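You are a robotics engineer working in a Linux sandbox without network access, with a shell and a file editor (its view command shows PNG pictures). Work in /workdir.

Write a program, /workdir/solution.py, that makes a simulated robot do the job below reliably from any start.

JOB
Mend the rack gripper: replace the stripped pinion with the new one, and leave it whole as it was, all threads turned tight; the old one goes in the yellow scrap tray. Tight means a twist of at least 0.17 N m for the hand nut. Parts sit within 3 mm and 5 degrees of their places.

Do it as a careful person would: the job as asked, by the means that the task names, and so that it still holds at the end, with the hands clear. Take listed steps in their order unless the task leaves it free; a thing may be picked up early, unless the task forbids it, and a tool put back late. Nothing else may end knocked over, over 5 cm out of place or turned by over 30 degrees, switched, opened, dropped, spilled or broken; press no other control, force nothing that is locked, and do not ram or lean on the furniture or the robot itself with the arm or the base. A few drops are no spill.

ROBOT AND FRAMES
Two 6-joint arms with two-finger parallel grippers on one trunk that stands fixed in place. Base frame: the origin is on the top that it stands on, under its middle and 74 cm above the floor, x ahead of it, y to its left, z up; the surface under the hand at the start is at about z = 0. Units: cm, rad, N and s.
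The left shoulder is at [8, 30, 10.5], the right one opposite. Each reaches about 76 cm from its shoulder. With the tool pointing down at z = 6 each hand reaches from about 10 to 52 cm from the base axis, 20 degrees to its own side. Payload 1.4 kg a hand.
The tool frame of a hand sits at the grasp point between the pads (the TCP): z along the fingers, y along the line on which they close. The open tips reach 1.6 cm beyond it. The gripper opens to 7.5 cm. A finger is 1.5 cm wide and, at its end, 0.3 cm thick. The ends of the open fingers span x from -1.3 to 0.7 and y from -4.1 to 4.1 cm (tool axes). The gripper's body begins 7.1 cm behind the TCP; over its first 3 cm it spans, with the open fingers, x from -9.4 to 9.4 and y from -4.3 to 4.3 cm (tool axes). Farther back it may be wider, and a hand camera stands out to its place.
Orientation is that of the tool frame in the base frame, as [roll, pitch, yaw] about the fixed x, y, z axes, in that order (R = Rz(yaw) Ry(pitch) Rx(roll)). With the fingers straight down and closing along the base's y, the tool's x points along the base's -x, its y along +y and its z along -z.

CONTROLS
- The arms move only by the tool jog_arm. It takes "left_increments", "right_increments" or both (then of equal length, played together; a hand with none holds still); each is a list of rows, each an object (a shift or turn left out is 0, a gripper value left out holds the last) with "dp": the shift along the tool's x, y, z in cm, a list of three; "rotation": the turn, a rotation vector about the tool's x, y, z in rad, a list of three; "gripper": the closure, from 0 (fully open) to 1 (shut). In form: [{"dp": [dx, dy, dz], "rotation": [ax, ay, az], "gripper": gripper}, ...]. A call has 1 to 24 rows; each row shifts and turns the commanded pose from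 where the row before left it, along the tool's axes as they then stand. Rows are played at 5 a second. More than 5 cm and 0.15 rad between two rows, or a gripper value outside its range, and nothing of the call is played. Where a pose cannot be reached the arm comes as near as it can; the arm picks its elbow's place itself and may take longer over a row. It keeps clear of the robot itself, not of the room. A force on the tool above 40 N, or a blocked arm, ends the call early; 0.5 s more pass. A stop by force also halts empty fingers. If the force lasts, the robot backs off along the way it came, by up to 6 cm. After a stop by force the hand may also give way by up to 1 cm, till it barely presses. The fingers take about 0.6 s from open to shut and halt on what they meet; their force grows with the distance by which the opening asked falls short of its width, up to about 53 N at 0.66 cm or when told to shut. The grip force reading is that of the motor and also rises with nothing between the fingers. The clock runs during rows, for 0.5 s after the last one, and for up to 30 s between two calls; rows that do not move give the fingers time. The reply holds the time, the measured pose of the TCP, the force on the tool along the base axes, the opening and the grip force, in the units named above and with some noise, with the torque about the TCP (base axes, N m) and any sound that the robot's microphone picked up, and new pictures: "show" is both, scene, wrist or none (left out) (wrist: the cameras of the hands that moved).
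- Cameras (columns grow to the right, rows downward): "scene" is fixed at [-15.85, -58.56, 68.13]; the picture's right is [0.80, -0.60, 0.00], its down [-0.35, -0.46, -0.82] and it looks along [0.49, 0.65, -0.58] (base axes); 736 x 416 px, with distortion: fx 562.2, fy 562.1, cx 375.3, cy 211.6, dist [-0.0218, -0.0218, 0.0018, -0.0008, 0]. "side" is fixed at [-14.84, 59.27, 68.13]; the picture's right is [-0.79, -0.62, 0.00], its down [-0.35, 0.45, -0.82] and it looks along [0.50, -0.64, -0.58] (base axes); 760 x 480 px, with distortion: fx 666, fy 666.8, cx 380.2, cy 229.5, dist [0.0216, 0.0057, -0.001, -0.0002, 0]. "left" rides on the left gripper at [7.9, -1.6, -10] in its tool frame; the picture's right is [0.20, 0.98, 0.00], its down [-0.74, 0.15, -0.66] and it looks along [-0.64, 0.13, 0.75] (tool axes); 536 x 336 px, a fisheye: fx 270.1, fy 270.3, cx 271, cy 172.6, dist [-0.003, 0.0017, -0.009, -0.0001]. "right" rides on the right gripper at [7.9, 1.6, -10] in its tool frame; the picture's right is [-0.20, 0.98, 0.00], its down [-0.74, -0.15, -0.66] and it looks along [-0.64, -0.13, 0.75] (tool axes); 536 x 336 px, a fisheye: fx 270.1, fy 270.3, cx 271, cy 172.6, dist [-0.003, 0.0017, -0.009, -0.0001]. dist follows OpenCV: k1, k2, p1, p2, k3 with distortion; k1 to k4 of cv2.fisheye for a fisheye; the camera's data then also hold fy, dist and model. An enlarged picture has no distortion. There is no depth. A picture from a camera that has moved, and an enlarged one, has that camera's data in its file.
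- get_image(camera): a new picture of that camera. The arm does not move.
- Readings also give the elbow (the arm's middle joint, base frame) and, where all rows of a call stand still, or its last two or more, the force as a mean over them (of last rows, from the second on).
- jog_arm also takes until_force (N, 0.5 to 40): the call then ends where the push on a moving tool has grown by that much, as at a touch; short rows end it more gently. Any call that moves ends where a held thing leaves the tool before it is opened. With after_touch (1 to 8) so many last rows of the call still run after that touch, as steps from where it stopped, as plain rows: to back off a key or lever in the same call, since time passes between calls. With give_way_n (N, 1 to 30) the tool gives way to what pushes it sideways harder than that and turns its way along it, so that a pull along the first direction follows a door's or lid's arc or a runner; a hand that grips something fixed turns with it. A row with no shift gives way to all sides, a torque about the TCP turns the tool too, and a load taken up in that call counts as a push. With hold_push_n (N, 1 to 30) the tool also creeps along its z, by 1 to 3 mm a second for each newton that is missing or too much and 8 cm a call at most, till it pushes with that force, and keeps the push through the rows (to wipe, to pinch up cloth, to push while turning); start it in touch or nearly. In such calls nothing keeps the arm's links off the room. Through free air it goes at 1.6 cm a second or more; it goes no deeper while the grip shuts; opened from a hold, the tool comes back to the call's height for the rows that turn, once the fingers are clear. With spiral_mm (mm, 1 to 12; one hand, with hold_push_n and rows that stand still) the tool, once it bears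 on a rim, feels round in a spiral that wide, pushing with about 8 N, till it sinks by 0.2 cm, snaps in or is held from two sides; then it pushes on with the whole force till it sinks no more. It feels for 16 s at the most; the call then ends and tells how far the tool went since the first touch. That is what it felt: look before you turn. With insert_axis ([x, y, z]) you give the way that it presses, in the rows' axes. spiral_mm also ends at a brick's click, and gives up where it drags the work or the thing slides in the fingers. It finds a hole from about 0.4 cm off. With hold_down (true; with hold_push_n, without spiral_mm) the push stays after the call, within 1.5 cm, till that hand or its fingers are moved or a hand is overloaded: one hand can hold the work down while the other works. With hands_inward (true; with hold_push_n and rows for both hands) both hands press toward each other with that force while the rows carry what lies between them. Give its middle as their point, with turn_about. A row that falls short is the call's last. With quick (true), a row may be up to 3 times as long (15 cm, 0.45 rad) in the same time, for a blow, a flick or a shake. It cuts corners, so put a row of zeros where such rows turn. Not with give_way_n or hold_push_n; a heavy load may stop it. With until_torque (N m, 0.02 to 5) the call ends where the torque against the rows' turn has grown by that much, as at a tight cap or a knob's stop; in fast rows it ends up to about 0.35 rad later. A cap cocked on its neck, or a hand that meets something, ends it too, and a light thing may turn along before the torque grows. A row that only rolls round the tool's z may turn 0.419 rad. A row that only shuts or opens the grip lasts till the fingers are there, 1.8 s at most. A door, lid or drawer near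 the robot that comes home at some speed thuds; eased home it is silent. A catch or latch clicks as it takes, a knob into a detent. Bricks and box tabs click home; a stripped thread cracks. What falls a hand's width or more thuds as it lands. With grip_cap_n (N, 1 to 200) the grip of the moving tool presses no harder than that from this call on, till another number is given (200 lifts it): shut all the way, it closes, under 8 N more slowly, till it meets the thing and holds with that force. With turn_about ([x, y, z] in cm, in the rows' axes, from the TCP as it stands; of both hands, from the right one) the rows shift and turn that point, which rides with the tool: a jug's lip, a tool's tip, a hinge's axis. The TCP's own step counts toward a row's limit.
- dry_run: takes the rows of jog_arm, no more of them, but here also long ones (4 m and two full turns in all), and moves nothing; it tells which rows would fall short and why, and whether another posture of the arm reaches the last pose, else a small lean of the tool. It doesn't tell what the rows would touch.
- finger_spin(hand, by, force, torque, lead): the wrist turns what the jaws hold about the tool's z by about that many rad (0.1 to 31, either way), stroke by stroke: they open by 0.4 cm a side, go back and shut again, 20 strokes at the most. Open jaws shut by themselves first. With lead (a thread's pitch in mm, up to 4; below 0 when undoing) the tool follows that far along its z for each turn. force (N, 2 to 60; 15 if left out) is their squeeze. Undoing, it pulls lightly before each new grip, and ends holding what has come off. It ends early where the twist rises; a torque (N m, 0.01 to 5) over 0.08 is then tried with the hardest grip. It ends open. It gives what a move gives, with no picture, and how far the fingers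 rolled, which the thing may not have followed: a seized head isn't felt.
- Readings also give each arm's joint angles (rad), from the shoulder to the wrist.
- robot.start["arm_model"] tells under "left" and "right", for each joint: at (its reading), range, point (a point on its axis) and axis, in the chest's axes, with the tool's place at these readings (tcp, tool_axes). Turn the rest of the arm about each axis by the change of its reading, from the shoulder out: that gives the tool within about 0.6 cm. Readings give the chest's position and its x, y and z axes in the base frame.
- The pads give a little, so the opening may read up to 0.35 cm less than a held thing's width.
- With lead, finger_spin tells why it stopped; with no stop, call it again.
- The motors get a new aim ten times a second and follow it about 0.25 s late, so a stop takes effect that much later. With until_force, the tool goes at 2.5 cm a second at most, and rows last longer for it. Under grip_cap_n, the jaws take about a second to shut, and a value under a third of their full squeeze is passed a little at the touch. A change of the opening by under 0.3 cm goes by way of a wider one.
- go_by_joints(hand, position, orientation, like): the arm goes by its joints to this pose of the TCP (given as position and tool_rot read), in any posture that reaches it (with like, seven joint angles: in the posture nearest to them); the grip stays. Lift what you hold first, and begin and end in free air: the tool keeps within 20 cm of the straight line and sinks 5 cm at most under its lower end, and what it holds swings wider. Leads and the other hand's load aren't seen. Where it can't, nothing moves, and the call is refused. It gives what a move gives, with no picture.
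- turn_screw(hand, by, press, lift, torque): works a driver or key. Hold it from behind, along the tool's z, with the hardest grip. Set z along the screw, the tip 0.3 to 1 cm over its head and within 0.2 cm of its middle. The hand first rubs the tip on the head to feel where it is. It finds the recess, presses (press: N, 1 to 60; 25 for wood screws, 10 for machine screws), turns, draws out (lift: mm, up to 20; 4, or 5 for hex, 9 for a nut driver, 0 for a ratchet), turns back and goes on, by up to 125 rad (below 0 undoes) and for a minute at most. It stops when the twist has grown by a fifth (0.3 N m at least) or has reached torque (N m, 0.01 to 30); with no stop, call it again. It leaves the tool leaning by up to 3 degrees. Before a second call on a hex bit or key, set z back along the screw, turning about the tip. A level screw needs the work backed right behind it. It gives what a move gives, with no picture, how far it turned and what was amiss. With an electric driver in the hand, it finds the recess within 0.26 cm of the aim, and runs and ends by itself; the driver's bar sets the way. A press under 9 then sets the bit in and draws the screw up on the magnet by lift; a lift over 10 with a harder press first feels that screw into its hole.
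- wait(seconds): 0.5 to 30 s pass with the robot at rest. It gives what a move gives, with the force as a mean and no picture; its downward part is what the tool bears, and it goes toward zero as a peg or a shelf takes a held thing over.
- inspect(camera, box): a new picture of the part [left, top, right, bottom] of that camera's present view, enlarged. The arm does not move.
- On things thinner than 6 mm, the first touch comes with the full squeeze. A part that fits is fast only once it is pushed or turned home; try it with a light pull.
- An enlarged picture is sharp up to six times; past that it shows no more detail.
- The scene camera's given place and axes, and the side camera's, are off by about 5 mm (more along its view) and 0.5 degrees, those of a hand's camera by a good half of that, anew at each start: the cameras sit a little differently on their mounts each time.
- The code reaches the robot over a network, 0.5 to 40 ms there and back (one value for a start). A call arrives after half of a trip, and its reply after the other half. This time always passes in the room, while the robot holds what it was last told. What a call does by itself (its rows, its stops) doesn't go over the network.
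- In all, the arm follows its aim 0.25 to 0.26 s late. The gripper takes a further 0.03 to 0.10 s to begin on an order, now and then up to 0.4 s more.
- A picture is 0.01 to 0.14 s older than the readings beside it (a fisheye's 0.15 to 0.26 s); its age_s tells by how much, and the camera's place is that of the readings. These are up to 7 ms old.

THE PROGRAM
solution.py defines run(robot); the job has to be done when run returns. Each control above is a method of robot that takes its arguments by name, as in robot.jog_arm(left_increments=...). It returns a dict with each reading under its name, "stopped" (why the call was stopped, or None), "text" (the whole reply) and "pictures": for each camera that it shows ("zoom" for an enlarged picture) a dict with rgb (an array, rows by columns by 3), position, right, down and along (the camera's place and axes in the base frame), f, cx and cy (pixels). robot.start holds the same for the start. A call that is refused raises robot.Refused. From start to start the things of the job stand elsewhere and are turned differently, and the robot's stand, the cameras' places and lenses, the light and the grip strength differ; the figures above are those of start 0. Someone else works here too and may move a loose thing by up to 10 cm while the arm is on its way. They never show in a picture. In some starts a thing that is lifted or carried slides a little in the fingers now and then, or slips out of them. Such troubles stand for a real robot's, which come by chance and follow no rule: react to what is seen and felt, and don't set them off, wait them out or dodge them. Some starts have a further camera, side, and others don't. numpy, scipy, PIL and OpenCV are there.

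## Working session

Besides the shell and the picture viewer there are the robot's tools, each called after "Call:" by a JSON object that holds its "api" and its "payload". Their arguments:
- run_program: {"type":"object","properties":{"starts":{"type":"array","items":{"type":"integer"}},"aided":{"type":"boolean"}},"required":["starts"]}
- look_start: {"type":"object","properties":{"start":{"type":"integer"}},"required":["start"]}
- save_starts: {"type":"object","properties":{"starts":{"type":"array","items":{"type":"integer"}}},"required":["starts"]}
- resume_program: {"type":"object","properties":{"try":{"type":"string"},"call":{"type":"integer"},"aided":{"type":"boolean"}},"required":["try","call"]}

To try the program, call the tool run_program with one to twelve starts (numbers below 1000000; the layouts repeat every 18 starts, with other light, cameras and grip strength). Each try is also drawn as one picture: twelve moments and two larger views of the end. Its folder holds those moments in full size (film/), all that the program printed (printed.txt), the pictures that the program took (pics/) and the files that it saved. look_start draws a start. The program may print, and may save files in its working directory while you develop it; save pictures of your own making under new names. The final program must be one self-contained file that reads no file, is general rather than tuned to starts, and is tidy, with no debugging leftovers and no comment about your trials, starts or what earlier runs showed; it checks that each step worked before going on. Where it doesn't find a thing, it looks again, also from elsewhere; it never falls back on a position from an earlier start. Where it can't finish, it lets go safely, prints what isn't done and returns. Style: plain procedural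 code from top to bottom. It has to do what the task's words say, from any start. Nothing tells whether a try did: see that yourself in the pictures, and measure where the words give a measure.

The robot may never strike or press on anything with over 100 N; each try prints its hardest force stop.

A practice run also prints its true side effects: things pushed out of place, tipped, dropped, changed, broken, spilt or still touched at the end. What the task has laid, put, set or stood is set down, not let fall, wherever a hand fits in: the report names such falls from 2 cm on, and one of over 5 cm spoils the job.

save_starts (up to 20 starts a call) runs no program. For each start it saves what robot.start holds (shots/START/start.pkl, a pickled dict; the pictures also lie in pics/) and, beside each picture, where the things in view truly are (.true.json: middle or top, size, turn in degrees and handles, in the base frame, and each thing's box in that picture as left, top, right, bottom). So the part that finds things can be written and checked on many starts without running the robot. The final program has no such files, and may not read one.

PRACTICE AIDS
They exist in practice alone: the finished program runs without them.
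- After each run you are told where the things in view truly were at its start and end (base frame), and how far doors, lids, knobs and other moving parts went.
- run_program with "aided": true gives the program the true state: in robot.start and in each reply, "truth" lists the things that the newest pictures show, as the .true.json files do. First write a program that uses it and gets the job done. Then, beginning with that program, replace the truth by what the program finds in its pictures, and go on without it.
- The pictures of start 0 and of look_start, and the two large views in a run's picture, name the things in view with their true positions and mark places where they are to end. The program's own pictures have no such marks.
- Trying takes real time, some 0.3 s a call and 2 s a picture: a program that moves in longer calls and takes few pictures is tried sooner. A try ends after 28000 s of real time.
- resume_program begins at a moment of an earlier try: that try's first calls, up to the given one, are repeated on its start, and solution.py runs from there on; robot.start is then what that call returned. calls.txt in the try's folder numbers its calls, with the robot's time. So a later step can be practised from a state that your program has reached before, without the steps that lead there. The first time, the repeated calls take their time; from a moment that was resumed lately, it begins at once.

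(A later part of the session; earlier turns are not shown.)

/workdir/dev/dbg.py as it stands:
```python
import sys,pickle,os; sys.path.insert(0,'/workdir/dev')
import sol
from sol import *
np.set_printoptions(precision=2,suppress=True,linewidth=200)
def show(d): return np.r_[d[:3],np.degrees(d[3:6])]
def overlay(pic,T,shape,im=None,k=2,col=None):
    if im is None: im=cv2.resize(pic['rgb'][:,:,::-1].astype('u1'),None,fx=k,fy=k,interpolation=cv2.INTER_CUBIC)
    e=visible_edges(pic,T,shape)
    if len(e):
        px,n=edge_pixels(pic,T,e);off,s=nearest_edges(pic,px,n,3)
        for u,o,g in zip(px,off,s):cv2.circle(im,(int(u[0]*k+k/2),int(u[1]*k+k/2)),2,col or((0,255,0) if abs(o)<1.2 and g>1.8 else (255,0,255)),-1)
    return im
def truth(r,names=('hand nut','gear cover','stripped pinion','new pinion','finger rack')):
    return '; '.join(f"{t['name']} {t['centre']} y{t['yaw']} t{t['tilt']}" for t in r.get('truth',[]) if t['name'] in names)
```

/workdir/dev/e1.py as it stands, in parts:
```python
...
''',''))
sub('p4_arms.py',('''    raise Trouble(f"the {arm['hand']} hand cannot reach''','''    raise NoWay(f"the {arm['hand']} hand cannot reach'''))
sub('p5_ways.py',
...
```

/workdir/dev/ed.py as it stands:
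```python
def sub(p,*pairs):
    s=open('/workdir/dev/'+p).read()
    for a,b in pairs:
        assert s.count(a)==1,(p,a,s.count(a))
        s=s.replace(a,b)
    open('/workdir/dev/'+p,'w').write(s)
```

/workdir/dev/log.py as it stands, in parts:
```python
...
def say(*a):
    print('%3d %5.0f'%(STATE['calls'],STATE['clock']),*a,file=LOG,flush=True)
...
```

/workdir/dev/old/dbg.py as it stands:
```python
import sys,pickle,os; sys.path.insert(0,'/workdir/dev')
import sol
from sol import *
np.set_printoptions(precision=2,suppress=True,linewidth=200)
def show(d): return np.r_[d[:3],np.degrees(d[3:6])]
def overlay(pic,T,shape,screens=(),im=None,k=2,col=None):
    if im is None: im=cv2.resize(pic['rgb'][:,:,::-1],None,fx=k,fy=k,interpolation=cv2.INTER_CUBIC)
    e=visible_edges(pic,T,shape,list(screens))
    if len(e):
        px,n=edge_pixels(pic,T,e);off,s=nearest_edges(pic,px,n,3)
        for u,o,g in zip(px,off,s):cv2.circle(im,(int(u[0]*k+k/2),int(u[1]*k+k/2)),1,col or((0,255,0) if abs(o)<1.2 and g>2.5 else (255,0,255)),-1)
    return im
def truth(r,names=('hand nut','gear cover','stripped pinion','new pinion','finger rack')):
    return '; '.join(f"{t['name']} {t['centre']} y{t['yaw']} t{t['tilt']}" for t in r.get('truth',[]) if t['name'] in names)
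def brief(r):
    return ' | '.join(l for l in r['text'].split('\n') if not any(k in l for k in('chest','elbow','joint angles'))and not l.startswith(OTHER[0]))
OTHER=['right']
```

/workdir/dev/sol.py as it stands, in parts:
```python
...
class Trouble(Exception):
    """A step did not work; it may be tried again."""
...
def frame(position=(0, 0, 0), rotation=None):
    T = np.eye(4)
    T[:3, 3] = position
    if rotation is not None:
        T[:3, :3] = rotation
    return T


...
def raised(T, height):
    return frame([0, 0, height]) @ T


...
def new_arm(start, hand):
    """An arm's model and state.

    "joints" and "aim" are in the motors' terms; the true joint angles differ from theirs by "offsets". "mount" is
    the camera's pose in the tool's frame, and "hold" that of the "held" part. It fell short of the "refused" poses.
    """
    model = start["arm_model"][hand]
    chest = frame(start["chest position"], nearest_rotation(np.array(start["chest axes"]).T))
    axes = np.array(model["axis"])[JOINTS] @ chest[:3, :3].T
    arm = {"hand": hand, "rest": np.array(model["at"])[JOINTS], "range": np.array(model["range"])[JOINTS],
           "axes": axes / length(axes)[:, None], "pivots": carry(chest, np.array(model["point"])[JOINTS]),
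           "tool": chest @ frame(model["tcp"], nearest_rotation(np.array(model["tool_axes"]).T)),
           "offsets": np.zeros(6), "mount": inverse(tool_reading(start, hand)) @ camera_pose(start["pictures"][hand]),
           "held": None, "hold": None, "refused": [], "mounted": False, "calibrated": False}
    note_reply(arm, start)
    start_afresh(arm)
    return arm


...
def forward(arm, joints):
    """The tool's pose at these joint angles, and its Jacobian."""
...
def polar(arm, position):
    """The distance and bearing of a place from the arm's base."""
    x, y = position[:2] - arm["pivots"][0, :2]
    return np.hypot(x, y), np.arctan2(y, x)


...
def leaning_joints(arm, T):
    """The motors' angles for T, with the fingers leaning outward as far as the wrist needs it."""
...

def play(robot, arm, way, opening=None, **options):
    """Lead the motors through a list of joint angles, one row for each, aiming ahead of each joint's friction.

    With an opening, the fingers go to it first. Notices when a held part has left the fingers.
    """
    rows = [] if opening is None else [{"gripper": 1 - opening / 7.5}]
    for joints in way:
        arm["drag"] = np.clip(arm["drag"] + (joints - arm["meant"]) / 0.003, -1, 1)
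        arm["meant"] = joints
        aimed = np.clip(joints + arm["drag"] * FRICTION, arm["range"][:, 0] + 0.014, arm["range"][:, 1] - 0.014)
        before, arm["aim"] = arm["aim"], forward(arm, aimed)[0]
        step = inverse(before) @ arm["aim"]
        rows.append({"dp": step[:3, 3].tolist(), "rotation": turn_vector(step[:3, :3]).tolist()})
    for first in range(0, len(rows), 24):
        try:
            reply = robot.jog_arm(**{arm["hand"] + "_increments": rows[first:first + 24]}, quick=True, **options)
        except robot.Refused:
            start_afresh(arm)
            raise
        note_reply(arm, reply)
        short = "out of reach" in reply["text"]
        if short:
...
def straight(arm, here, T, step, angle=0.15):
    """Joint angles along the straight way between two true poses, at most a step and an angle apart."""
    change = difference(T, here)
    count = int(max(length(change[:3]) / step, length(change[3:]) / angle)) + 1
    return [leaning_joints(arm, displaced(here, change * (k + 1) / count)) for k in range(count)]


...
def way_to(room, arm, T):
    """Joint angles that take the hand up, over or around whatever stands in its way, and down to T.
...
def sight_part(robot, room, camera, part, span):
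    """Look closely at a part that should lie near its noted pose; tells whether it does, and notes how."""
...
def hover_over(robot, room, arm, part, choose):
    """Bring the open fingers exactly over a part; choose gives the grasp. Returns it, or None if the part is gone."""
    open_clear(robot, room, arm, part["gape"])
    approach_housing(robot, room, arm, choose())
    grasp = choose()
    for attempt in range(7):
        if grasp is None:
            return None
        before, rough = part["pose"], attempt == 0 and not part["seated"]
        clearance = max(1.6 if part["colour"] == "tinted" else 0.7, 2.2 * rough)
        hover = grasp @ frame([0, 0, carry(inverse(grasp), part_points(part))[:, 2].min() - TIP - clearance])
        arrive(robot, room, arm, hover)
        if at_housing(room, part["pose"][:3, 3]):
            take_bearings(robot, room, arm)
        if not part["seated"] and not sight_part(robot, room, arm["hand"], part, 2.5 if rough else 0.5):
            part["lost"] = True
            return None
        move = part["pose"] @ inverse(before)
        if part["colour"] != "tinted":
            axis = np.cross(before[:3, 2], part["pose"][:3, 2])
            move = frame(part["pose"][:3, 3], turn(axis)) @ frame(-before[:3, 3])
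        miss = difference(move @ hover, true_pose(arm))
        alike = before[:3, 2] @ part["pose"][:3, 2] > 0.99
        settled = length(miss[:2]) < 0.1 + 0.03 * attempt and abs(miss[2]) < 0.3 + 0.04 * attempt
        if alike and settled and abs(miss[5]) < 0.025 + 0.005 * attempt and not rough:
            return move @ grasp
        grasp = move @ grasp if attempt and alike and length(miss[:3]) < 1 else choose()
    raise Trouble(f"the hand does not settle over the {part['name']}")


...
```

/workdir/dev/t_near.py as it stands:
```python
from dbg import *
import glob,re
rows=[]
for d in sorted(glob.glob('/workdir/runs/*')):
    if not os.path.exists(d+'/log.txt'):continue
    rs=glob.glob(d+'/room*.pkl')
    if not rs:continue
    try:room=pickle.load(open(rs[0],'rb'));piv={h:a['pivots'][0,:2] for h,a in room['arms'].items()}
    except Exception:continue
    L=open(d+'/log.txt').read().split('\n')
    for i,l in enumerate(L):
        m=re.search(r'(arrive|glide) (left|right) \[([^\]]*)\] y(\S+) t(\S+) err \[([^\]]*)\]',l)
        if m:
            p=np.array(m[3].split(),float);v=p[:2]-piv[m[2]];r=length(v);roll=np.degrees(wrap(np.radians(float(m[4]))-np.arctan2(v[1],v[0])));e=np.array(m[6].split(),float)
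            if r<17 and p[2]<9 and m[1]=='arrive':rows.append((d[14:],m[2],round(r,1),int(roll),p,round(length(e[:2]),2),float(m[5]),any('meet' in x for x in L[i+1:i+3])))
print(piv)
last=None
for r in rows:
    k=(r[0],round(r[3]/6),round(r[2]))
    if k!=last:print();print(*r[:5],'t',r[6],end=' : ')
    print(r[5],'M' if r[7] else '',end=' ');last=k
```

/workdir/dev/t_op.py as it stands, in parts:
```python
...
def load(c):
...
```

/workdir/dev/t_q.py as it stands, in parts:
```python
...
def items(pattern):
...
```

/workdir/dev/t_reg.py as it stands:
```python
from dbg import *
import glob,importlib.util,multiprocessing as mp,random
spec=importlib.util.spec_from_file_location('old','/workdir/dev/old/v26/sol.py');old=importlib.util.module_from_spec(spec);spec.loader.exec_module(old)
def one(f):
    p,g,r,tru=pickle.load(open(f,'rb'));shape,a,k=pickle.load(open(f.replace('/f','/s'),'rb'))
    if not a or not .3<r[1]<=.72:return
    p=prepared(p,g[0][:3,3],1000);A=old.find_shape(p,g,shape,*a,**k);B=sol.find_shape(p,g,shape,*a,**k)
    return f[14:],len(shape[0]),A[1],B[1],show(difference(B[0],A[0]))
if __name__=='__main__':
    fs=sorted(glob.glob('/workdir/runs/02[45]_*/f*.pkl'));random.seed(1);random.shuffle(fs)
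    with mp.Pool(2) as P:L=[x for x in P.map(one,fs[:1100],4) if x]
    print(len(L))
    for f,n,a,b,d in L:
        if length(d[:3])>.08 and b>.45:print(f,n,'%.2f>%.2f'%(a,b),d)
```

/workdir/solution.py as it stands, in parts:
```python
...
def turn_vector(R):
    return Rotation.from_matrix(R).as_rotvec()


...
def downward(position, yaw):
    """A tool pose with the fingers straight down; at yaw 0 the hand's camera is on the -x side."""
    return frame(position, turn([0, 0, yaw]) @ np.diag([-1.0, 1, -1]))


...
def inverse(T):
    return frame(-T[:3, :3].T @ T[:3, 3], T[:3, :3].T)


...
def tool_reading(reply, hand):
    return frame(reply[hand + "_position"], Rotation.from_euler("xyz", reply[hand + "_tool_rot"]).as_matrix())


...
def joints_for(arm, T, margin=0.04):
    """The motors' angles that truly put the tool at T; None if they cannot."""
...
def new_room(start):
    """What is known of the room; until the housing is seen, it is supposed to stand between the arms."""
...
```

```bash
cd /workdir/dev && cat log.py && cat p1_geometry.py | sed -n 1,70p && grep -n "def hand_points" -A16 p2_shapes.py && grep -n "dry_run" -r *.py | head
```

```text
"""Development logging wrapped round sol's functions."""
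from dbg import *
import time,traceback
LOG=open('log.txt','w');T0=time.time();STATE={'n':0,'calls':0,'clock':0,'truth':[]}
def say(*a):
    print('%3d %5.0f'%(STATE['calls'],STATE['clock']),*a,file=LOG,flush=True)
class Spy:
    def __init__(s,robot,first=0):s.robot=robot;s.start=robot.start;s.Refused=robot.Refused;STATE['calls']=first
    def __getattr__(s,name):
        def f(**k):
            assert STATE['calls']<850 and time.time()-T0<4500,'capped'
            r=getattr(s.robot,name)(**k);STATE['calls']+=1
            STATE['clock']=r.get('clock',STATE['clock']);STATE['reply']=r if 'left_force' in r else STATE.get('reply')
            if r.get('truth'):
                STATE['truth']=r['truth'];now=tr('finger rack')
                if now.count(';') and now!=STATE.get('racks'):say('RACKS',now);STATE['racks']=now
                for n in('leaflet','scrap tray','parts bin','housing','dish'):
                    now=tr(n)
                    if now and now!=STATE.get(n):say('THING',n,now);STATE[n]=now
            if r.get('stopped'):say('STOPPED',r['stopped'])
            for l in r['text'].split('\n'):
                if 'sound' in l or 'hear' in l or 'short' in l:say('TEXT',l)
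            return r
        return f
def tr(name=None):
    return '; '.join(f"{t['centre']} y{t['yaw']:.0f} t{t['tilt']}" for t in STATE['truth'] if name in t['name'] and 'centre' in t)
def P(T):return '-' if T is None else f'{T[:3,3]} y{np.degrees(heading(T)):.1f} t{np.degrees(lean(T)):.1f}'
def key(part):return {'blue':'hand nut','tinted':'gear cover','brown':'stripped','white':'new pinion'}[part['colour']]
def wrapf(name,after=None,before=None):
    f=getattr(sol,name)
    def g(*a,**k):
        b=before(*a,**k) if before else None
        r=f(*a,**k)
        if after:after(r,b,*a,**k)
        return r
    setattr(sol,name,g)
def fs(r,b,picture,guesses,shape,*a,**k):
    STATE['q']=r[1];n=STATE['calls']
    cv2.imwrite('f%03d.jpg'%n,overlay(picture,r[0],shape,k=1),[1,88]);STATE['pic']=picture
    pickle.dump((dict(picture,tones=None,field=None,rgb=picture['rgb'].round().astype('u1')),guesses,r,STATE['truth']),open('f%03d.pkl'%n,'wb'));pickle.dump((shape,a,k),open('s%03d.pkl'%n,'wb'))
def force(arm):
    r=STATE['reply'];h=arm['hand'];return f"F{r[h+'_force']} Mz{r[h+'_moment'][2]} o{r[h+'_opening']} g{r[h+'_grasp_force']}"
def err(arm):return show(difference(true_pose(arm),meant_pose(arm)))
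wrapf('find_shape',fs)
wrapf('best_fit',lambda r,b,room,picture,guesses,part,span:(fs(r,b,picture,guesses[:1],part['shape']),say('      best_fit q%.2f'%r[1],P(r[0]))))
wrapf('credibility',lambda r,b,*a:STATE.update(cq=r));STATE['cq']=1
wrapf('take_bearings',lambda r,b,robot,room,arm,*a:say('  bearings q%.2f'%STATE['q'],show(difference(true_pose(arm),b)),'err',err(arm)),lambda robot,room,arm,*a:true_pose(arm))
wrapf('calibrate_camera',lambda r,b,robot,room,arm:say('mount q%.2f'%STATE['q'],show(difference(arm['mount'],b))),lambda robot,room,arm:arm['mount'])
wrapf('calibrate_arm',lambda r,b,robot,room,arm,f:say('calibrated',arm['hand'],'q%.2f'%STATE['q'],P(room['housing']),tr('housing'),arm['offsets']*1000))
wrapf('find_housing',lambda r,b,robot,room:say('housing q%.2f'%STATE['q'],P(room['housing'])))
wrapf('find_tray',lambda r,b,robot,room:say('tray',P(room['tray']),tr('tray')))
wrapf('sight_part',lambda r,b,robot,room,c,part,span:say('  sight',c,part['name'],r,'q%.2f c%.2f'%(STATE['q'],STATE['cq']),P(part['pose']),'true',tr(key(part))))
wrapf('search_for',lambda r,b,robot,room,c,part,eye,place:say('  search',c,part['name'],place,r,'q%.2f'%STATE['q'],P(part['pose']),part['seated'],'true',tr(key(part)),'%.0fs'%(time.time()-b)),lambda *a:time.time())
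wrapf('note_pose',lambda r,b,room,part,T,*a:say('    noted',r,P(T),'off place',show(difference(T,room['housing']@part['place']))[:3]) if at_housing(room,T[:3,3]) else None)
wrapf('lies_in_tray',lambda r,b,*a:say('  in tray',r))
wrapf('pick_up',None,lambda robot,room,arm,part,need,square:say('pick_up',arm['hand'],part['name'],need,square))
wrapf('check_hold',lambda r,b,robot,room,arm:say('  hold',r,'q%.2f'%STATE['q'],show(difference(arm['hold'],b)),P(true_pose(arm)@arm['hold']),'true',tr(key(arm['held']))),lambda robot,room,arm:arm['hold'])
wrapf('fit_shape',lambda r,b,*a,**k:STATE.setdefault('qs',[]).append(round(r[1],2)))
wrapf('measure_racks',lambda r,b,room,p:say('racks',np.array(room['racks']),np.array(STATE['qs'][-2:]),tr('finger rack')))
wrapf('free_spot',lambda r,b,room,part,arms:say('spot',part['name'],P(r)))
wrapf('glide',lambda r,b,robot,arm,T,*a:say('    glide',arm['hand'],P(T),'err',err(arm),force(arm)))
wrapf('travel',lambda r,b,robot,room,arm,T:say('    travel',arm['hand'],P(T),'err',err(arm)))
wrapf('arrive',lambda r,b,robot,room,arm,T:say('    arrive',arm['hand'],P(T),'err',err(arm)))
wrapf('stroke',lambda r,b,robot,arm,*a,**k:say('    stroke err',err(arm),force(arm),tr('hand nut')))
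wrapf('press_home',lambda r,b,*a:say('  press_home',r,tr('pinion'),tr('cover'),tr('rack')))
wrapf('tighten',lambda r,b,*a:say('  tighten',r))
wrapf('spot_tray',lambda r,b,p:(say('  tray spot %.1f'%r[0],P(r[1])),pickle.dump(p,open('t%03d.pkl'%STATE['calls'],'wb'))))
_attempt=sol.attempt
def attempt(robot,room,step,*a):
    STATE['room']=room;STATE['step']=step.__name__+' '+(a[0]['name'] if a else '')
    r=_attempt(robot,room,step,*a);keep(room,STATE['step']);return r
sol.attempt=attempt
def shout(*a):
    print(*a)
    if a[0]=='Trouble:':say('!!!!!',a[1],'| nuts',tr('hand nut'),'| cover',tr('gear cover'),'| old',tr('stripped'),'| new',tr('new pinion'));keep(STATE['room'],'trouble')
    else:say('END',*a,'| nuts',tr('hand nut'),'| cover',tr('gear cover'),'| old',tr('stripped'),'| new',tr('new pinion'),'| racks',tr('finger rack'),'| H',tr('housing'))
sol.print=shout
def keep(room,name):
    pickle.dump(room,open('room%d.pkl'%STATE['calls'],'wb'));say('=====',name,'real %.0f'%(time.time()-T0))
def restore(robot,run,call):
    room=pickle.load(open(f'/workdir/runs/{run}/room{call}.pkl','rb'))
    for arm in room['arms'].values():note_reply(arm,robot.start) if 'left_position' in robot.start else None
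    return Spy(robot,call),room
# ---------------------------------------------------------------- geometry

def frame(position=(0, 0, 0), rotation=None):
    T = np.eye(4)
    T[:3, 3] = position
    if rotation is not None:
        T[:3, :3] = rotation
    return T


def turn(vector):
    return Rotation.from_rotvec(vector).as_matrix()


def turn_vector(R):
    return Rotation.from_matrix(R).as_rotvec()


def upright(position, yaw=0.0):
    return frame(position, turn([0, 0, yaw]))


def downward(position, yaw):
    """A tool pose with the fingers straight down; at yaw 0 the hand's camera is on the -x side."""
    return frame(position, turn([0, 0, yaw]) @ np.diag([-1.0, 1, -1]))


def raised(T, height):
    return frame([0, 0, height]) @ T


def inverse(T):
    return frame(-T[:3, :3].T @ T[:3, 3], T[:3, :3].T)


def carry(T, points):
    return np.asarray(points, float) @ T[:3, :3].T + T[:3, 3]


def difference(A, B):
    """The shift and turn that take B to A, along the axes that both are given in."""
    return np.r_[A[:3, 3] - B[:3, 3], turn_vector(A[:3, :3] @ B[:3, :3].T)]


def displaced(T, change):
    return frame(T[:3, 3] + change[:3], turn(change[3:]) @ T[:3, :3])


def nearest_rotation(M):
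    u, _, vt = np.linalg.svd(M)
    return u @ vt


def heading(T):
    return np.arctan2(-T[0, 1], T[1, 1])


def lean(T):
    return np.arccos(np.clip(T[2, 2], -1, 1))


def askew(T):
    return lean(T) > 0.1


def wrap(angle, period=2 * np.pi):
    return (angle + period / 2) % period - period / 2


def length(v):
69:def hand_points(opening):
70-    """Points on the underside of the fingers, the gripper's body and its camera (tool axes)."""
71-    half = opening / 2
72-    points = [block(np.linspace(0.7, back, 4), (-half - thick, half + thick, -half, half), [z])
73-              for z, back, thick in ((TIP, -0.6, 0.25), (0, -1.7, 0.5), (-1.3, -2.8, 0.7), (-2.6, -3.9, 1.2),
74-                                     (-4, -5.2, 1.8), (-5.5, -6.6, 2.2))]
75-    points += [block(np.linspace(-9.4, 1.5, 6), np.linspace(-5, 5, 5), [-7]), block((4, 6, 8, 9.6), (-3, 0, 3), [-8.5])]
76-    return np.vstack(points)
77-
78-
79-def new_part(name, colour, place):
80-    """A part with its place in the housing. It looks the same again after a turn by its period, if it is not round.
81-
82-    The fingers open to its gape and grip it across its width, with their tips at grip above its foot. Each of its
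83-    round sides has a radius and two heights.
84-    """
85-    part = {"name": name, "colour": colour, "place": frame(place), "seated": True, "lost": False}
```

```bash
cd /workdir && cat runs/026_start111/printed.txt; ls runs/026_start111 runs/027_start111; grep -n -i "reach" runs/027_start111/log.txt | head -20
```

```text
Trouble: the left arm did not get there: out of reach
Trouble: the hand does not settle over the new pinion
Trouble: the left arm did not get there: out of reach
Trouble: the hand does not settle over the new pinion
Trouble: the hand does not settle over the new pinion
Trouble: the left arm did not get there: out of reach
Done.
runs/026_start111:
calls.txt
film
film.png
pics
printed.txt
solution.py

runs/027_start111:
calls.txt
f003.jpg
f003.pkl
f008.jpg
f008.pkl
f010.jpg
f010.pkl
f012.jpg
f012.pkl
f014.jpg
f014.pkl
f016.jpg
f016.pkl
f018.jpg
f018.pkl
f020.jpg
f020.pkl
f022.jpg
f022.pkl
f027.jpg
f027.pkl
f031.jpg
f031.pkl
f037.jpg
f037.pkl
f039.jpg
f039.pkl
f041.jpg
f041.pkl
f043.jpg
f043.pkl
f045.jpg
f045.pkl
f047.jpg
f047.pkl
f049.jpg
f049.pkl
f054.jpg
f054.pkl
f056.jpg
f056.pkl
f058.jpg
f058.pkl
f060.jpg
f060.pkl
f062.jpg
f062.pkl
f064.jpg
f064.pkl
f066.jpg
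f066.pkl
f071.jpg
f071.pkl
f073.jpg
f073.pkl
f075.jpg
f075.pkl
f077.jpg
f077.pkl
f079.jpg
f079.pkl
f081.jpg
f081.pkl
f083.jpg
f083.pkl
f089.jpg
f089.pkl
f091.jpg
f091.pkl
f093.jpg
f093.pkl
f095.jpg
f095.pkl
f097.jpg
f097.pkl
f099.jpg
f099.pkl
f101.jpg
f101.pkl
f106.jpg
f106.pkl
f108.jpg
f108.pkl
f110.jpg
f110.pkl
f112.jpg
f112.pkl
f114.jpg
f114.pkl
f116.jpg
f116.pkl
f122.jpg
f122.pkl
f124.jpg
f124.pkl
f126.jpg
f126.pkl
f131.jpg
f131.pkl
f138.jpg
f138.pkl
f144.jpg
f144.pkl
f146.jpg
f146.pkl
film
film.png
log.txt
pics
printed.txt
room101.pkl
room117.pkl
room133.pkl
room149.pkl
room23.pkl
room32.pkl
room49.pkl
room66.pkl
room84.pkl
s003.pkl
s008.pkl
s010.pkl
s012.pkl
s014.pkl
s016.pkl
s018.pkl
s020.pkl
s022.pkl
s027.pkl
s031.pkl
s037.pkl
s039.pkl
s041.pkl
s043.pkl
s045.pkl
s047.pkl
s049.pkl
s054.pkl
s056.pkl
s058.pkl
s060.pkl
s062.pkl
s064.pkl
s066.pkl
s071.pkl
s073.pkl
s075.pkl
s077.pkl
s079.pkl
s081.pkl
s083.pkl
s089.pkl
s091.pkl
s093.pkl
s095.pkl
s097.pkl
s099.pkl
s101.pkl
s106.pkl
s108.pkl
s110.pkl
s112.pkl
s114.pkl
s116.pkl
s122.pkl
s124.pkl
s126.pkl
s131.pkl
s138.pkl
s144.pkl
s146.pkl
solution.py
t005.pkl
31: 32    58 TEXT left hand out of reach, approached as far as the arm can: row 1 (row 1: the arm would meet the robot's body; short by 0.8 cm and 0.035 rad)
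32: 32    58 !!!!! the left arm did not get there: out of reach | nuts [20.7, 0.0, 6.6] y-90 t0; [27.3, 0.0, 6.6] y-90 t0 | cover [24.0, 0.0, 5.6] y-90 t0 | old [24.0, 0.0, 5.3] y-90 t0 | new [0.7, 19.0, 1.2] y170 t0
107: 84   127 TEXT left hand out of reach, approached as far as the arm can: row 4 (row 4: the arm would meet the robot's body; short by 0.4 cm and 0.0 rad)
108: 84   127 !!!!! the left arm did not get there: out of reach | nuts [20.7, 0.0, 6.6] y-90 t0; [27.3, 0.0, 6.6] y-90 t0 | cover [24.0, 0.0, 5.6] y-90 t0 | old [24.0, 0.0, 5.3] y-90 t0 | new [0.7, 19.0, 1.2] y170 t0
155:117   172 TEXT left hand out of reach, approached as far as the arm can: row 5 (row 5: the arm would meet the robot's body; short by 0.3 cm and 0.0 rad)
156:117   172 !!!!! the left arm did not get there: out of reach | nuts [20.7, 0.0, 6.6] y-90 t0; [27.3, 0.0, 6.6] y-90 t0 | cover [24.0, 0.0, 5.6] y-90 t0 | old [24.0, 0.0, 5.3] y-90 t0 | new [0.7, 19.0, 1.2] y170 t0
```

```bash
cd /workdir && cat > dev/drive_dry.py <<'EOF'
import sys; sys.path.insert(0,'/workdir/dev')
from dbg import *
import re
def run(robot):
    room=sol.new_room(robot.start)
    out=[]
    first=True
    for hand in ('left','right'):
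        arm=room['arms'][hand]; here=tool_reading(robot.start,hand)
        sg=1 if hand=='left' else -1
        for bearing in (-2.0,-1.3,0,1.2):
            for radius in (11,12.5,14,16,19):
                for z in (2.5,6):
                    rolls=np.arange(-2.2,2.21,0.2)
                    b=bearing*sg
                    place=[*(arm['pivots'][0,:2]+radius*np.array([np.cos(b),np.sin(b)])),z]
                    poses=[downward(place,b+r) for r in rolls]
                    rows=[];before=here
                    for T in poses:
                        step=inverse(before)@T;before=T
                        rows.append({"dp": step[:3, 3].tolist(), "rotation": turn_vector(step[:3, :3]).tolist()})
                    try:
                        r=robot.dry_run(**{hand+'_increments':rows});text=r['text']
                    except robot.Refused as e:text='REFUSED '+str(e)
                    if first or (radius==12.5 and bearing==-2.0):print(text);first=False
                    out.append((hand,bearing,radius,z,text,[joints_for(arm,T) is not None for T in poses]))
    pickle.dump(out,open('dry.pkl','wb'))
EOF
cp dev/drive_dry.py solution.py
```

```text
(no output)
```

Call:
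{"api": "run_program", "payload": {"starts": [111]}}

```text
start 111: the program ran to its end; ended at 5 s after 80 calls; force stops 0; side effects: none; picture: runs/028_start111/film.png
truly, at the start (base frame, cm): finger rack middle [24.7, 1.8, 7.0], turned -90.0 degrees; finger rack middle [23.3, -1.8, 7.0], turned 90.0 degrees; new pinion middle [0.7, 19.0, 1.2], turned 170.0 degrees; gear cover middle [24.0, 0.0, 5.6], turned -90.0 degrees; hand nut middle [20.7, 0.0, 6.6], turned -90.0 degrees; hand nut middle [27.3, 0.0, 6.6], turned -90.0 degrees; stripped pinion middle [24.0, 0.0, 5.3], turned -90.0 degrees; yellow scrap tray top [18.4, -20.3, 0.4], turned -79.0 degrees; scrap tray middle [18.4, -20.3, 1.5], turned -79.0 degrees; leaflet middle [46.1, -11.8, 13.3], turned -90.0 degrees; steel parts dish middle [58.0, 50.0, 2.1], turned -90.0 degrees; gripper housing middle [24.0, 0.0, 3.6], turned -90.0 degrees; parts bin middle [57.0, -52.0, 6.3], turned -94.0 degrees
truly, at the end (base frame, cm): finger rack middle [24.7, 1.8, 7.0], turned -90.0 degrees; finger rack middle [23.3, -1.8, 7.0], turned 90.0 degrees; new pinion middle [0.7, 19.0, 1.2], turned 170.0 degrees; gear cover middle [24.0, 0.0, 5.6], turned -90.0 degrees; hand nut middle [20.7, 0.0, 6.6], turned -90.0 degrees; hand nut middle [27.3, 0.0, 6.6], turned -90.0 degrees; stripped pinion middle [24.0, 0.0, 5.3], turned -90.0 degrees; yellow scrap tray top [18.4, -20.3, 0.4], turned -79.0 degrees; scrap tray middle [18.4, -20.3, 1.5], turned -79.0 degrees; leaflet middle [46.1, -11.8, 13.3], turned -90.0 degrees; steel parts dish middle [58.0, 50.0, 2.1], turned -90.0 degrees; gripper housing middle [24.0, 0.0, 3.6], turned -90.0 degrees; parts bin middle [57.0, -52.0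, 6.3], turned -94.0 degrees
left hand would fall short: row 1, 2, 3, 4, 5, 6, 7, 8, 9, 10, 11, 12, 13, 14, 15, 16, 17, 18, 19, 20, 21, 22, 23 (row 1: the arm would meet the robot's body; short by 17.0 cm and 0.873 rad; no clear posture reaches the last pose from here)
left hand would fall short: row 1, 2, 3, 4, 5, 6, 7, 8, 9, 10, 11, 12, 13, 14, 15, 16, 17, 18, 19, 20, 21, 22, 23 (row 1: the arm would meet the robot's body; short by 17.5 cm and 0.89 rad; no clear posture reaches the last pose from here)
left hand would fall short: row 1, 2, 3, 4, 5, 6, 7, 8, 9, 10, 11, 12, 13, 14, 15, 16, 17, 18, 19, 20, 21, 22, 23 (row 1: the arm would meet the robot's body; short by 16.5 cm and 0.855 rad; no clear posture reaches the last pose from here; it does with the tool turned by [0.506, 0.105, 0.0] rad about the base axes)
right hand would fall short: row 1, 2, 3, 4, 5, 6, 7, 8, 9, 10, 11, 12, 13, 14, 15, 16, 17, 18, 19, 20, 21, 22, 23 (row 1: the arm would meet the robot's body; short by 14.7 cm and 0.087 rad; no clear posture reaches the last pose from here)
right hand would fall short: row 1, 2, 3, 4, 5, 6, 7, 8, 9, 10, 11, 12, 13, 14, 15, 16, 17, 18, 19, 20, 21, 22, 23 (row 1: the arm would meet the robot's body; short by 14.1 cm and 0.087 rad; no clear posture reaches the last pose from here; it does with the tool turned by [-0.262, -0.454, 0.0] rad about the base axes)
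```

```bash
cd /workdir && cp dev/old/v26/sol.py solution.py && ls runs | tail -2
```

```text
027_start111
028_start111
```

```bash
cd /workdir && cat > dev/drive_dry.py <<'EOF'
import sys; sys.path.insert(0,'/workdir/dev')
from dbg import *
import re
def run(robot):
    room=sol.new_room(robot.start)
    out=[]
    for hand in ('left','right'):
        arm=room['arms'][hand]; here=tool_reading(robot.start,hand)
        sg=1 if hand=='left' else -1
        for bearing in ((-2.0,-1.5,0,1.2) if hand=='left' else (-2.0,0)):
            for radius in (12,13.5,15,17):
                for roll in np.arange(-2.1,2.11,0.3):
                    b=bearing*sg
                    at=lambda r,bb,z,ro:downward([*(arm['pivots'][0,:2]+r*np.array([np.cos(bb),np.sin(bb)])),z],bb+ro)
                    poses=[at(24,0,9,0),at(20,0,9,roll/2),at(20,0,9,roll),at((20+radius)/2,0,9,roll),at(radius,0,9,roll)]
                    poses+=[at(radius,b*s,9,roll) for s in np.arange(1,9)/8]
                    poses+=[at(radius,b,z,roll) for z in (7,5.5,4,2.5)]
                    rows=[];before=here
                    for T in poses:
                        step=inverse(before)@T;before=T
                        rows.append({"dp": step[:3, 3].tolist(), "rotation": turn_vector(step[:3, :3]).tolist()})
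                    try:
                        r=robot.dry_run(**{hand+'_increments':rows});text=r['text']
                    except robot.Refused as e:text='REFUSED '+str(e)
                    out.append((hand,bearing,radius,roll,text,[joints_for(arm,T) is not None for T in poses]))
    pickle.dump(out,open('dry.pkl','wb'))
EOF
cp dev/drive_dry.py solution.py
```

```text
(no output)
```

Call:
{"api": "run_program", "payload": {"starts": [111]}}

```text
start 111: the program ran to its end; ended at 19 s after 360 calls; force stops 0; side effects: none; picture: runs/029_start111/film.png
truly, at the start (base frame, cm): finger rack middle [24.7, 1.8, 7.0], turned -90.0 degrees; finger rack middle [23.3, -1.8, 7.0], turned 90.0 degrees; new pinion middle [0.7, 19.0, 1.2], turned 170.0 degrees; gear cover middle [24.0, 0.0, 5.6], turned -90.0 degrees; hand nut middle [20.7, 0.0, 6.6], turned -90.0 degrees; hand nut middle [27.3, 0.0, 6.6], turned -90.0 degrees; stripped pinion middle [24.0, 0.0, 5.3], turned -90.0 degrees; yellow scrap tray top [18.4, -20.3, 0.4], turned -79.0 degrees; scrap tray middle [18.4, -20.3, 1.5], turned -79.0 degrees; leaflet middle [46.1, -11.8, 13.3], turned -90.0 degrees; steel parts dish middle [58.0, 50.0, 2.1], turned -90.0 degrees; gripper housing middle [24.0, 0.0, 3.6], turned -90.0 degrees; parts bin middle [57.0, -52.0, 6.3], turned -94.0 degrees
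truly, at the end (base frame, cm): finger rack middle [24.7, 1.8, 7.0], turned -90.0 degrees; finger rack middle [23.3, -1.8, 7.0], turned 90.0 degrees; new pinion middle [0.7, 19.0, 1.2], turned 170.0 degrees; gear cover middle [24.0, 0.0, 5.6], turned -90.0 degrees; hand nut middle [20.7, 0.0, 6.6], turned -90.0 degrees; hand nut middle [27.3, 0.0, 6.6], turned -90.0 degrees; stripped pinion middle [24.0, 0.0, 5.3], turned -90.0 degrees; yellow scrap tray top [18.4, -20.3, 0.4], turned -79.0 degrees; scrap tray middle [18.4, -20.3, 1.5], turned -79.0 degrees; leaflet middle [46.1, -11.8, 13.3], turned -90.0 degrees; steel parts dish middle [58.0, 50.0, 2.1], turned -90.0 degrees; gripper housing middle [24.0, 0.0, 3.6], turned -90.0 degrees; parts bin middle [57.0, -52.0, 6.3], turned -94.0 degrees
```

```bash
cd /workdir && cp dev/old/v26/sol.py solution.py && python3 - <<'EOF'
import pickle,re,collections
out=pickle.load(open('runs/029_start111/dry.pkl','rb'))
g=collections.defaultdict(list)
for hand,b,r,roll,text,ok in out:
    m=re.search(r'short: row ([\d, ]+)',text)
    rows=[int(x) for x in m.group(1).replace(' ','').split(',') if x] if m else []
    c=''.join('x' if k in rows else '.' for k in (5,13,14,15,16,17))
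    if not ok[-1]:c=c.replace('.','_').replace('x','X')
    g[hand,b,r].append(c)
print(' '*22,' '.join('%6.1f'%x for x in [o[3] for o in out[:15]]))
for k,v in g.items():print('%-22s'%str(k),' '.join(v))
print(collections.Counter(re.sub(r'[\d.,\-\[\] ]+',' ',o[4]) for o in out).most_common(8))
EOF
```

```text
                         -2.1   -1.8   -1.5   -1.2   -0.9   -0.6   -0.3    0.0    0.3    0.6    0.9    1.2    1.5    1.8    2.1
('left', -2.0, 12)     xxxxxx .xxxxx ..xxxx ..xxxx ...... ..xxxx ..xxxx ..xxxx ..xxxx ..xxxx ..xxxx ..xxxx ..xxxx .xxxxx xxxxxx
('left', -2.0, 13.5)   .xxxxx ..xxxx ..xxxx ...... ...... ....xx ..xxxx ...xxx ...... ..xxxx ..xxxx ..xxxx ..xxxx ..xxxx .xxxxx
('left', -2.0, 15)     ...xxx ....xx .....x ...... ...... ...... ...xxx ....xx ...... ...... .....x ....xx ....xx ....xx ...xxx
('left', -2.0, 17)     ...... ...... ...... ...... ...... ...... .xxxxx .xxxxx .xxxxx .xxxxx ...... ...... ...... .....x .....x
('left', -1.5, 12)     xxxxxx .xxxxx ..xxxx ..xxxx ..xxxx ..xxxx ..xxxx ..xxxx .....x ..xxxx ..xxxx ..xxxx ..xxxx .xxxxx xxxxxx
('left', -1.5, 13.5)   .xxxxx ..xxxx ..xxxx ..xxxx ..xxxx ..xxxx ..xxxx ...xxx ...... ...... ..xxxx ..xxxx ..xxxx ..xxxx .xxxxx
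('left', -1.5, 15)     ..xxxx ..xxxx ..xxxx ..xxxx ....xx ...... ...xxx ....xx ...... ...... ...... ..xxxx ..xxxx ..xxxx ..xxxx
('left', -1.5, 17)     ....xx .....x ...... ...... ...... ...... ...... ...... ...... ...... ...... ...... ...... ...... ....xx
('left', 0, 12)        xxxxxx ..xxxx ..xxxx ..xxxx ...... ..xxxx ..xxxx ..xxxx .....x ...... ...... ..xxxx ..xxxx ..xxxx xxxxxx
('left', 0, 13.5)      ..xxxx ....xx ...... ...... ...... ....xx ...xxx ...xxx ...... ...... ...... ...... ...... ....xx ..xxxx
('left', 0, 15)        ...xxx ...... ...... ...... ...... ...... ....xx ....xx ...... ...... ...... ...... ...... ...... ....xx
('left', 0, 17)        ...... ...... ...... ...... ...... ...... ...... ...... ...... ...... ...... ...... ...... ...... ......
('left', 1.2, 12)      xxxxxx .xxxxx ..xxxx ..xxxx ...... ..xxxx ..xxxx ..xxxx ..xxxx ..xxxx ..xxxx ..xxxx ..xxxx .xxxxx xxxxxx
('left', 1.2, 13.5)    ..xxxx ..xxxx ..xxxx .....x ...... ....xx ..xxxx ...xxx ...... ...xxx ..xxxx ..xxxx ..xxxx ..xxxx ..xxxx
('left', 1.2, 15)      ...xxx .....x .....x ...... ...... ...... ...xxx ....xx ...... ...... .....x .....x ....xx ....xx ....xx
('left', 1.2, 17)      ...... ...... ...... ...... ...... ...... ...... ...... ...... ...... ...... ...... ...... ...... .....x
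('right', -2.0, 12)    xxxxxx .xxxxx ..xxxx ..xxxx ..xxxx ..xxxx ..xxxx ..xxxx ..xxxx ..xxxx ...... ..xxxx ..xxxx .xxxxx xxxxxx
('right', -2.0, 13.5)  .xxxxx ..xxxx ..xxxx ..xxxx ..xxxx ..xxxx ...... ...xxx ..xxxx ....xx ...... ...... ..xxxx ..xxxx .xxxxx
('right', -2.0, 15)    ....xx ....xx ....xx .....x .....x ...... ...... ....xx ...xxx ...... ...... ...... .....x .....x ...xxx
('right', -2.0, 17)    .....x ...... ...... ...... .....x .xxxxx .xxxxx .xxxxx .xxxxx .x.... ...... ...... ...... ...... ......
('right', 0, 12)       xxxxxx ..xxxx ..xxxx ..xxxx ...... ...... .....x ..xxxx ..xxxx ..xxxx ...... ..xxxx ..xxxx ..xxxx xxxxxx
('right', 0, 13.5)     ..xxxx ....xx ...... ...... ...... ...... ...... ...xxx ..xxxx ....xx ...... ...... ...... ....xx ..xxxx
('right', 0, 15)       ....xx ...... ...... ...... ...... ...... ...... ....xx ...xxx ...... ...... ...... ...... ...... ...xxx
('right', 0, 17)       ...... ...... ...... ...... ...... ...... ...... ...... ...... ...... ...... ...... ...... ...... ......
[('every row is in reach', 148), ("left hand would fall short: row (row : the arm would meet the robot's body; short by cm and rad; no clear posture reaches the last pose from here; it does with the tool turned by rad about the base axes)", 74), ("left hand would fall short: row (row : the arm would meet the robot's body; short by cm and rad; no clear posture reaches the last pose from here)", 69), ("right hand would fall short: row (row : the arm would meet the robot's body; short by cm and rad; no clear posture reaches the last pose from here; it does with the tool turned by rad about the base axes)", 43), ("right hand would fall short: row (row : the arm would meet the robot's body; short by cm and rad; no clear posture reaches the last pose from here)", 20), ("left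 hand would fall short: row (row : the arm would meet the robot's body; short by cm and rad; another posture of the arm reaches the last pose)", 3), ("right hand would fall short: row (row : the arm would meet the robot's body; short by cm and rad; another posture of the arm reaches the last pose)", 3)]
```

```bash
cd /workdir/dev && grep -n "grasp_for\|placing_for\|can_serve\|free_spot\|best_pose\|has_way" p*.py log.py drive_*.py t_near.py t_op.py t_srch.py t_reg.py | grep -v "^p[0-9].*def " | cut -c1-170; sed -n 28,60p ../runs/027_start111/log.txt | cut -c1-200
```

```text
p5_ways.py:84:    return next((T for T in islice(reachable, 8) if has_way(room, arm, raised(T, 2))), None)
p8_handling.py:22:    return best_pose(room, arm, choices, part, need)
p8_handling.py:29:            placing_for(room, arm, pose)
p8_handling.py:30:        return grasp_for(room, arm, part, pose, need) is not None
p8_handling.py:51:            if left.min() < np.inf and all(can_serve(room, arm, part, pose, need) for arm in arms):
p8_handling.py:97:    grasp = hover_over(robot, room, arm, part, lambda: grasp_for(room, arm, part, part["pose"], need, square))
p8_handling.py:144:    tool = best_pose(room, arm, [(0, goal @ upright([0, 0, 0], yaw) @ below) for yaw in yaws], arm["held"], need)
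p8_handling.py:163:    travel(robot, room, arm, raised(placing_for(room, arm, goal), 2.6))
p8_handling.py:165:    tool = raised(placing_for(room, arm, goal), 2.6)
p8_handling.py:186:        able = ((arm, *kind) for kind, arm in ways if grasp_for(room, arm, part, part["pose"], *kind) is not None)
p8_handling.py:195:            set_down(robot, room, arm, free_spot(room, part, [arm, wanted]))
p8_handling.py:213:    approach_housing(robot, room, arm, placing_for(room, arm, room["housing"] @ place, yaws, -3))
p8_handling.py:217:            tool = placing_for(room, arm, room["housing"] @ aimed, yaws, -3)
p8_handling.py:222:            tool = placing_for(room, arm, room["housing"] @ aimed, yaws, -3)
p9_job.py:53:    place = free_spot(room, part, [arm])
p9_job.py:73:        travel(robot, room, arm, raised(placing_for(room, arm, room["tray"]), 7))
p9_job.py:132:            set_down(robot, room, arm, free_spot(room, arm["held"], [arm]))
log.py:42:    r=STATE['reply'];h=arm['hand'];return f"F{r[h+'_force']} Mz{r[h+'_moment'][2]} o{r[h+'_opening']} g{r[h+'_grasp_force']}"
log.py:60:wrapf('free_spot',lambda r,b,room,part,arms:say('spot',part['name'],P(r)))
 30    57     arrive left [ 2.33 18.12  6.2 ] y-48.2 t180.0 err [-0.13 -1.4   0.4  -3.45  0.84  0.2 ]
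 30    57        joints [ 1.64 -0.49  2.44  1.09  1.53  0.76] meant [ 1.65 -0.49  2.45  1.13  1.54  0.76] range [-2.58 -1.54  0.03 -1.54  0.03 -2.06] [3.02 2.06 3.05 1.54 3.11 2.06]
 31    57   sight left new pinion True q0.94 c1.00 [ 0.11 17.85  0.77] y1.5 t0.0 true [0.7, 19.0, 1.2] y170 t0
 32    58 TEXT left hand out of reach, approached as far as the arm can: row 1 (row 1: the arm would meet the robot's body; short by 0.8 cm and 0.035 rad)
 32    58 !!!!! the left arm did not get there: out of reach | nuts [20.7, 0.0, 6.6] y-90 t0; [27.3, 0.0, 6.6] y-90 t0 | cover [24.0, 0.0, 5.6] y-90 t0 | old [24.0, 0.0, 5.3] y-90 t0 | new [0.7, 19.0,
 32    58 ===== trouble real 78
 34    62     glide left [ 2.18 16.78 13.  ] y-48.1 t176.6 err [ 0.27  1.23 -0.76  4.61 -1.01 -0.51] F[0.4, 1.4, -0.9] Mz0.0 o3.56 g0.0
 34    62 pick_up left new pinion 0.4 True
 36    67     arrive left [ 0.11 17.85  6.97] y-24.2 t180.0 err [ 0.15  0.25  0.27  0.38 -0.44 -0.25]
 36    67        joints [ 1.73 -0.55  2.44  1.21  1.55  1.26] meant [ 1.73 -0.54  2.45  1.18  1.54  1.27] range [-2.58 -1.54  0.03 -1.54  0.03 -2.06] [3.02 2.06 3.05 1.54 3.11 2.06]
 37    67   sight left new pinion True q0.89 c1.00 [-0.1  17.67  0.88] y1.5 t0.0 true [0.7, 19.0, 1.2] y170 t0
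 38    69     arrive left [-0.1  17.67  5.58] y-24.2 t180.0 err [-0.23 -0.21  0.    0.11  0.63  0.06]
 38    69        joints [ 1.75 -0.51  2.49  1.11  1.53  1.28] meant [ 1.75 -0.53  2.5   1.12  1.54  1.28] range [-2.58 -1.54  0.03 -1.54  0.03 -2.06] [3.02 2.06 3.05 1.54 3.11 2.06]
 39    69   sight left new pinion True q0.94 c1.00 [-0.09 17.64  0.84] y1.6 t0.0 true [0.7, 19.0, 1.2] y170 t0
 40    72     arrive left [-0.09 17.64  5.54] y-24.2 t180.0 err [-0.3  -0.    0.18 -0.09  0.77  0.12]
 40    72        joints [ 1.75 -0.53  2.49  1.12  1.53  1.29] meant [ 1.74 -0.52  2.5   1.12  1.54  1.28] range [-2.58 -1.54  0.03 -1.54  0.03 -2.06] [3.02 2.06 3.05 1.54 3.11 2.06]
 41    72   sight left new pinion True q0.93 c1.00 [-0.06 17.66  0.85] y1.5 t0.0 true [0.7, 19.0, 1.2] y170 t0
 42    74     arrive left [-0.06 17.66  5.55] y-24.2 t180.0 err [-0.24 -0.11  0.12 -0.2   0.92  0.08]
 42    74        joints [ 1.74 -0.53  2.49  1.11  1.53  1.28] meant [ 1.74 -0.53  2.5   1.12  1.54  1.28] range [-2.58 -1.54  0.03 -1.54  0.03 -2.06] [3.02 2.06 3.05 1.54 3.11 2.06]
 43    74   sight left new pinion True q0.93 c1.00 [-0.05 17.68  0.83] y1.5 t0.0 true [0.7, 19.0, 1.2] y170 t0
 44    77     arrive left [-0.05 17.68  5.53] y-24.2 t180.0 err [-0.23 -0.07  0.21 -0.46  0.64  0.12]
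 44    77        joints [ 1.75 -0.53  2.5   1.12  1.53  1.28] meant [ 1.74 -0.53  2.5   1.12  1.54  1.28] range [-2.58 -1.54  0.03 -1.54  0.03 -2.06] [3.02 2.06 3.05 1.54 3.11 2.06]
 45    77   sight left new pinion True q0.93 c1.00 [-0.06 17.7   0.88] y1.5 t0.0 true [0.7, 19.0, 1.2] y170 t0
 46    79     arrive left [-0.06 17.7   5.58] y-24.2 t180.0 err [-0.14 -0.18  0.03 -0.28  0.73 -0.11]
 46    79        joints [ 1.74 -0.53  2.5   1.11  1.53  1.27] meant [ 1.74 -0.53  2.5   1.12  1.54  1.28] range [-2.58 -1.54  0.03 -1.54  0.03 -2.06] [3.02 2.06 3.05 1.54 3.11 2.06]
 47    79   sight left new pinion True q0.93 c1.00 [-0.05 17.75  0.86] y1.6 t0.0 true [0.7, 19.0, 1.2] y170 t0
 48    81     arrive left [-0.05 17.75  5.56] y-24.2 t180.0 err [-0.1  -0.22  0.07 -0.62  0.28  0.15]
 48    81        joints [ 1.74 -0.53  2.5   1.11  1.54  1.28] meant [ 1.74 -0.53  2.5   1.12  1.54  1.28] range [-2.58 -1.54  0.03 -1.54  0.03 -2.06] [3.02 2.06 3.05 1.54 3.11 2.06]
 49    81   sight left new pinion True q0.92 c1.00 [-0.08 17.81  0.87] y1.5 t0.0 true [0.7, 19.0, 1.2] y170 t0
 49    81 !!!!! the hand does not settle over the new pinion | nuts [20.7, 0.0, 6.6] y-90 t0; [27.3, 0.0, 6.6] y-90 t0 | cover [24.0, 0.0, 5.6] y-90 t0 | old [24.0, 0.0, 5.3] y-90 t0 | new [0.7, 19.0,
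 49    81 ===== trouble real 107
 51    85     glide left [-0.05 17.75 13.  ] y-24.2 t180.0 err [ 0.78  0.75 -0.84  2.32 -3.68 -0.63] F[0.6, 0.4, -0.9] Mz0.01 o3.56 g0.1
 51    85 pick_up left new pinion 0.4 True
```

```bash
cd /workdir/dev && mkdir -p old/v27pre && cp p*.py sol.py old/v27pre/ && python3 - <<'EOF'
import re
from ed import sub
for p in ('p5_ways.py','p8_handling.py','p9_job.py'):
    s=open(p).read()
    s=re.sub(r'\b(grasp_for|placing_for|can_serve|free_spot|best_pose|has_way)\(room',r'\1(robot, room',s)
    open(p,'w').write(s)
sub('p4_arms.py',
('''def play(robot, arm, way, opening=None, **options):''',
'''def row(before, after):
    step = inverse(before) @ after
    return {"dp": step[:3, 3].tolist(), "rotation": turn_vector(step[:3, :3]).tolist()}


def would_follow(robot, arm, way):
    """Ask whether the arm, which keeps clear of the robot's body, can pass through these joint angles."""
    poses = [arm["aim"]] + [forward(arm, joints)[0] for joints in way]
    with suppress(robot.Refused):
        reply = robot.dry_run(**{arm["hand"] + "_increments": list(map(row, poses, poses[1:]))})
        return "fall short" not in reply["text"]
    return True


def play(robot, arm, way, opening=None, **options):'''),
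('''        step = inverse(before) @ arm["aim"]
        rows.append({"dp": step[:3, 3].tolist(), "rotation": turn_vector(step[:3, :3]).tolist()})
''','''        rows.append(row(before, arm["aim"]))
'''),
('''and "hold" that of the "held" part. It fell short of the "refused" poses.''',
 '''and "hold" that of the "held" part. It failed at the "refused" poses.'''))
sub('p5_ways.py',
('''    return next((T for T in islice(reachable, 8) if has_way(robot, room, arm, raised(T, 2))), None)''',
 '''    return next((T for T in islice(reachable, 30) if has_way(robot, room, arm, T, np.clip(need, 0, 0.4))), None)'''),
('''def has_way(robot, room, arm, T):
    """Tells whether the hand can get to T, and rise from there."""
    with suppress(NoWay):
        return bool(way_to(room, arm, T) and straight(arm, T, raised(T, 13 - T[2, 3]), 2))
    return False
''','''def has_way(robot, room, arm, T, spare):
    """Tells whether the hand can get to T and rise from there; next to the arm's base, with this much to spare."""
    radius, bearing = polar(arm, T[:3, 3])
    with suppress(NoWay):
        there, back = way_to(room, arm, raised(T, 2)), straight(arm, T, raised(T, 13 - T[2, 3]), 3)
        nearer = leaning_joints(arm, frame([-spare * np.cos(bearing), -spare * np.sin(bearing), 0]) @ T)
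        return radius > 19 or would_follow(robot, arm, there[::len(there) // 16 + 1] + [there[-1], nearer] + back)
    return False
'''))
sub('p8_handling.py',
('''        if not part["seated"] and not sight_part(robot, room, arm["hand"], part, 2.5 if rough else 0.5):
            part["lost"] = True
''','''        if not part["seated"] and not sight_part(robot, room, arm["hand"], part, 2.5 if rough else 0.5):
            arm["refused"].append(hover)
            part["lost"] = True
'''),
('''    raise Trouble(f"the hand does not settle over the {part['name']}")''',
 '''    arm["refused"].append(hover)
    raise Trouble(f"the hand does not settle over the {part['name']}")'''))
sub('log.py',("lambda r,b,room,part,arms:say('spot'","lambda r,b,robot,room,part,arms:say('spot'"))
EOF
echo "wrapf('would_follow',lambda r,b,robot,arm,way:say('      dry',r,len(way),P(forward(arm,way[-6]+arm['offsets'])[0])))" > /tmp/x && sed -i "/^wrapf('tighten'/r /tmp/x" log.py && bash build.sh; awk 'length>120{print FILENAME": "FNR": "$0}' p[0-9]*.py
```

```text
p8_handling.py: 188:         able = ((arm, *kind) for kind, arm in ways if grasp_for(robot, room, arm, part, part["pose"], *kind) is not None)
```

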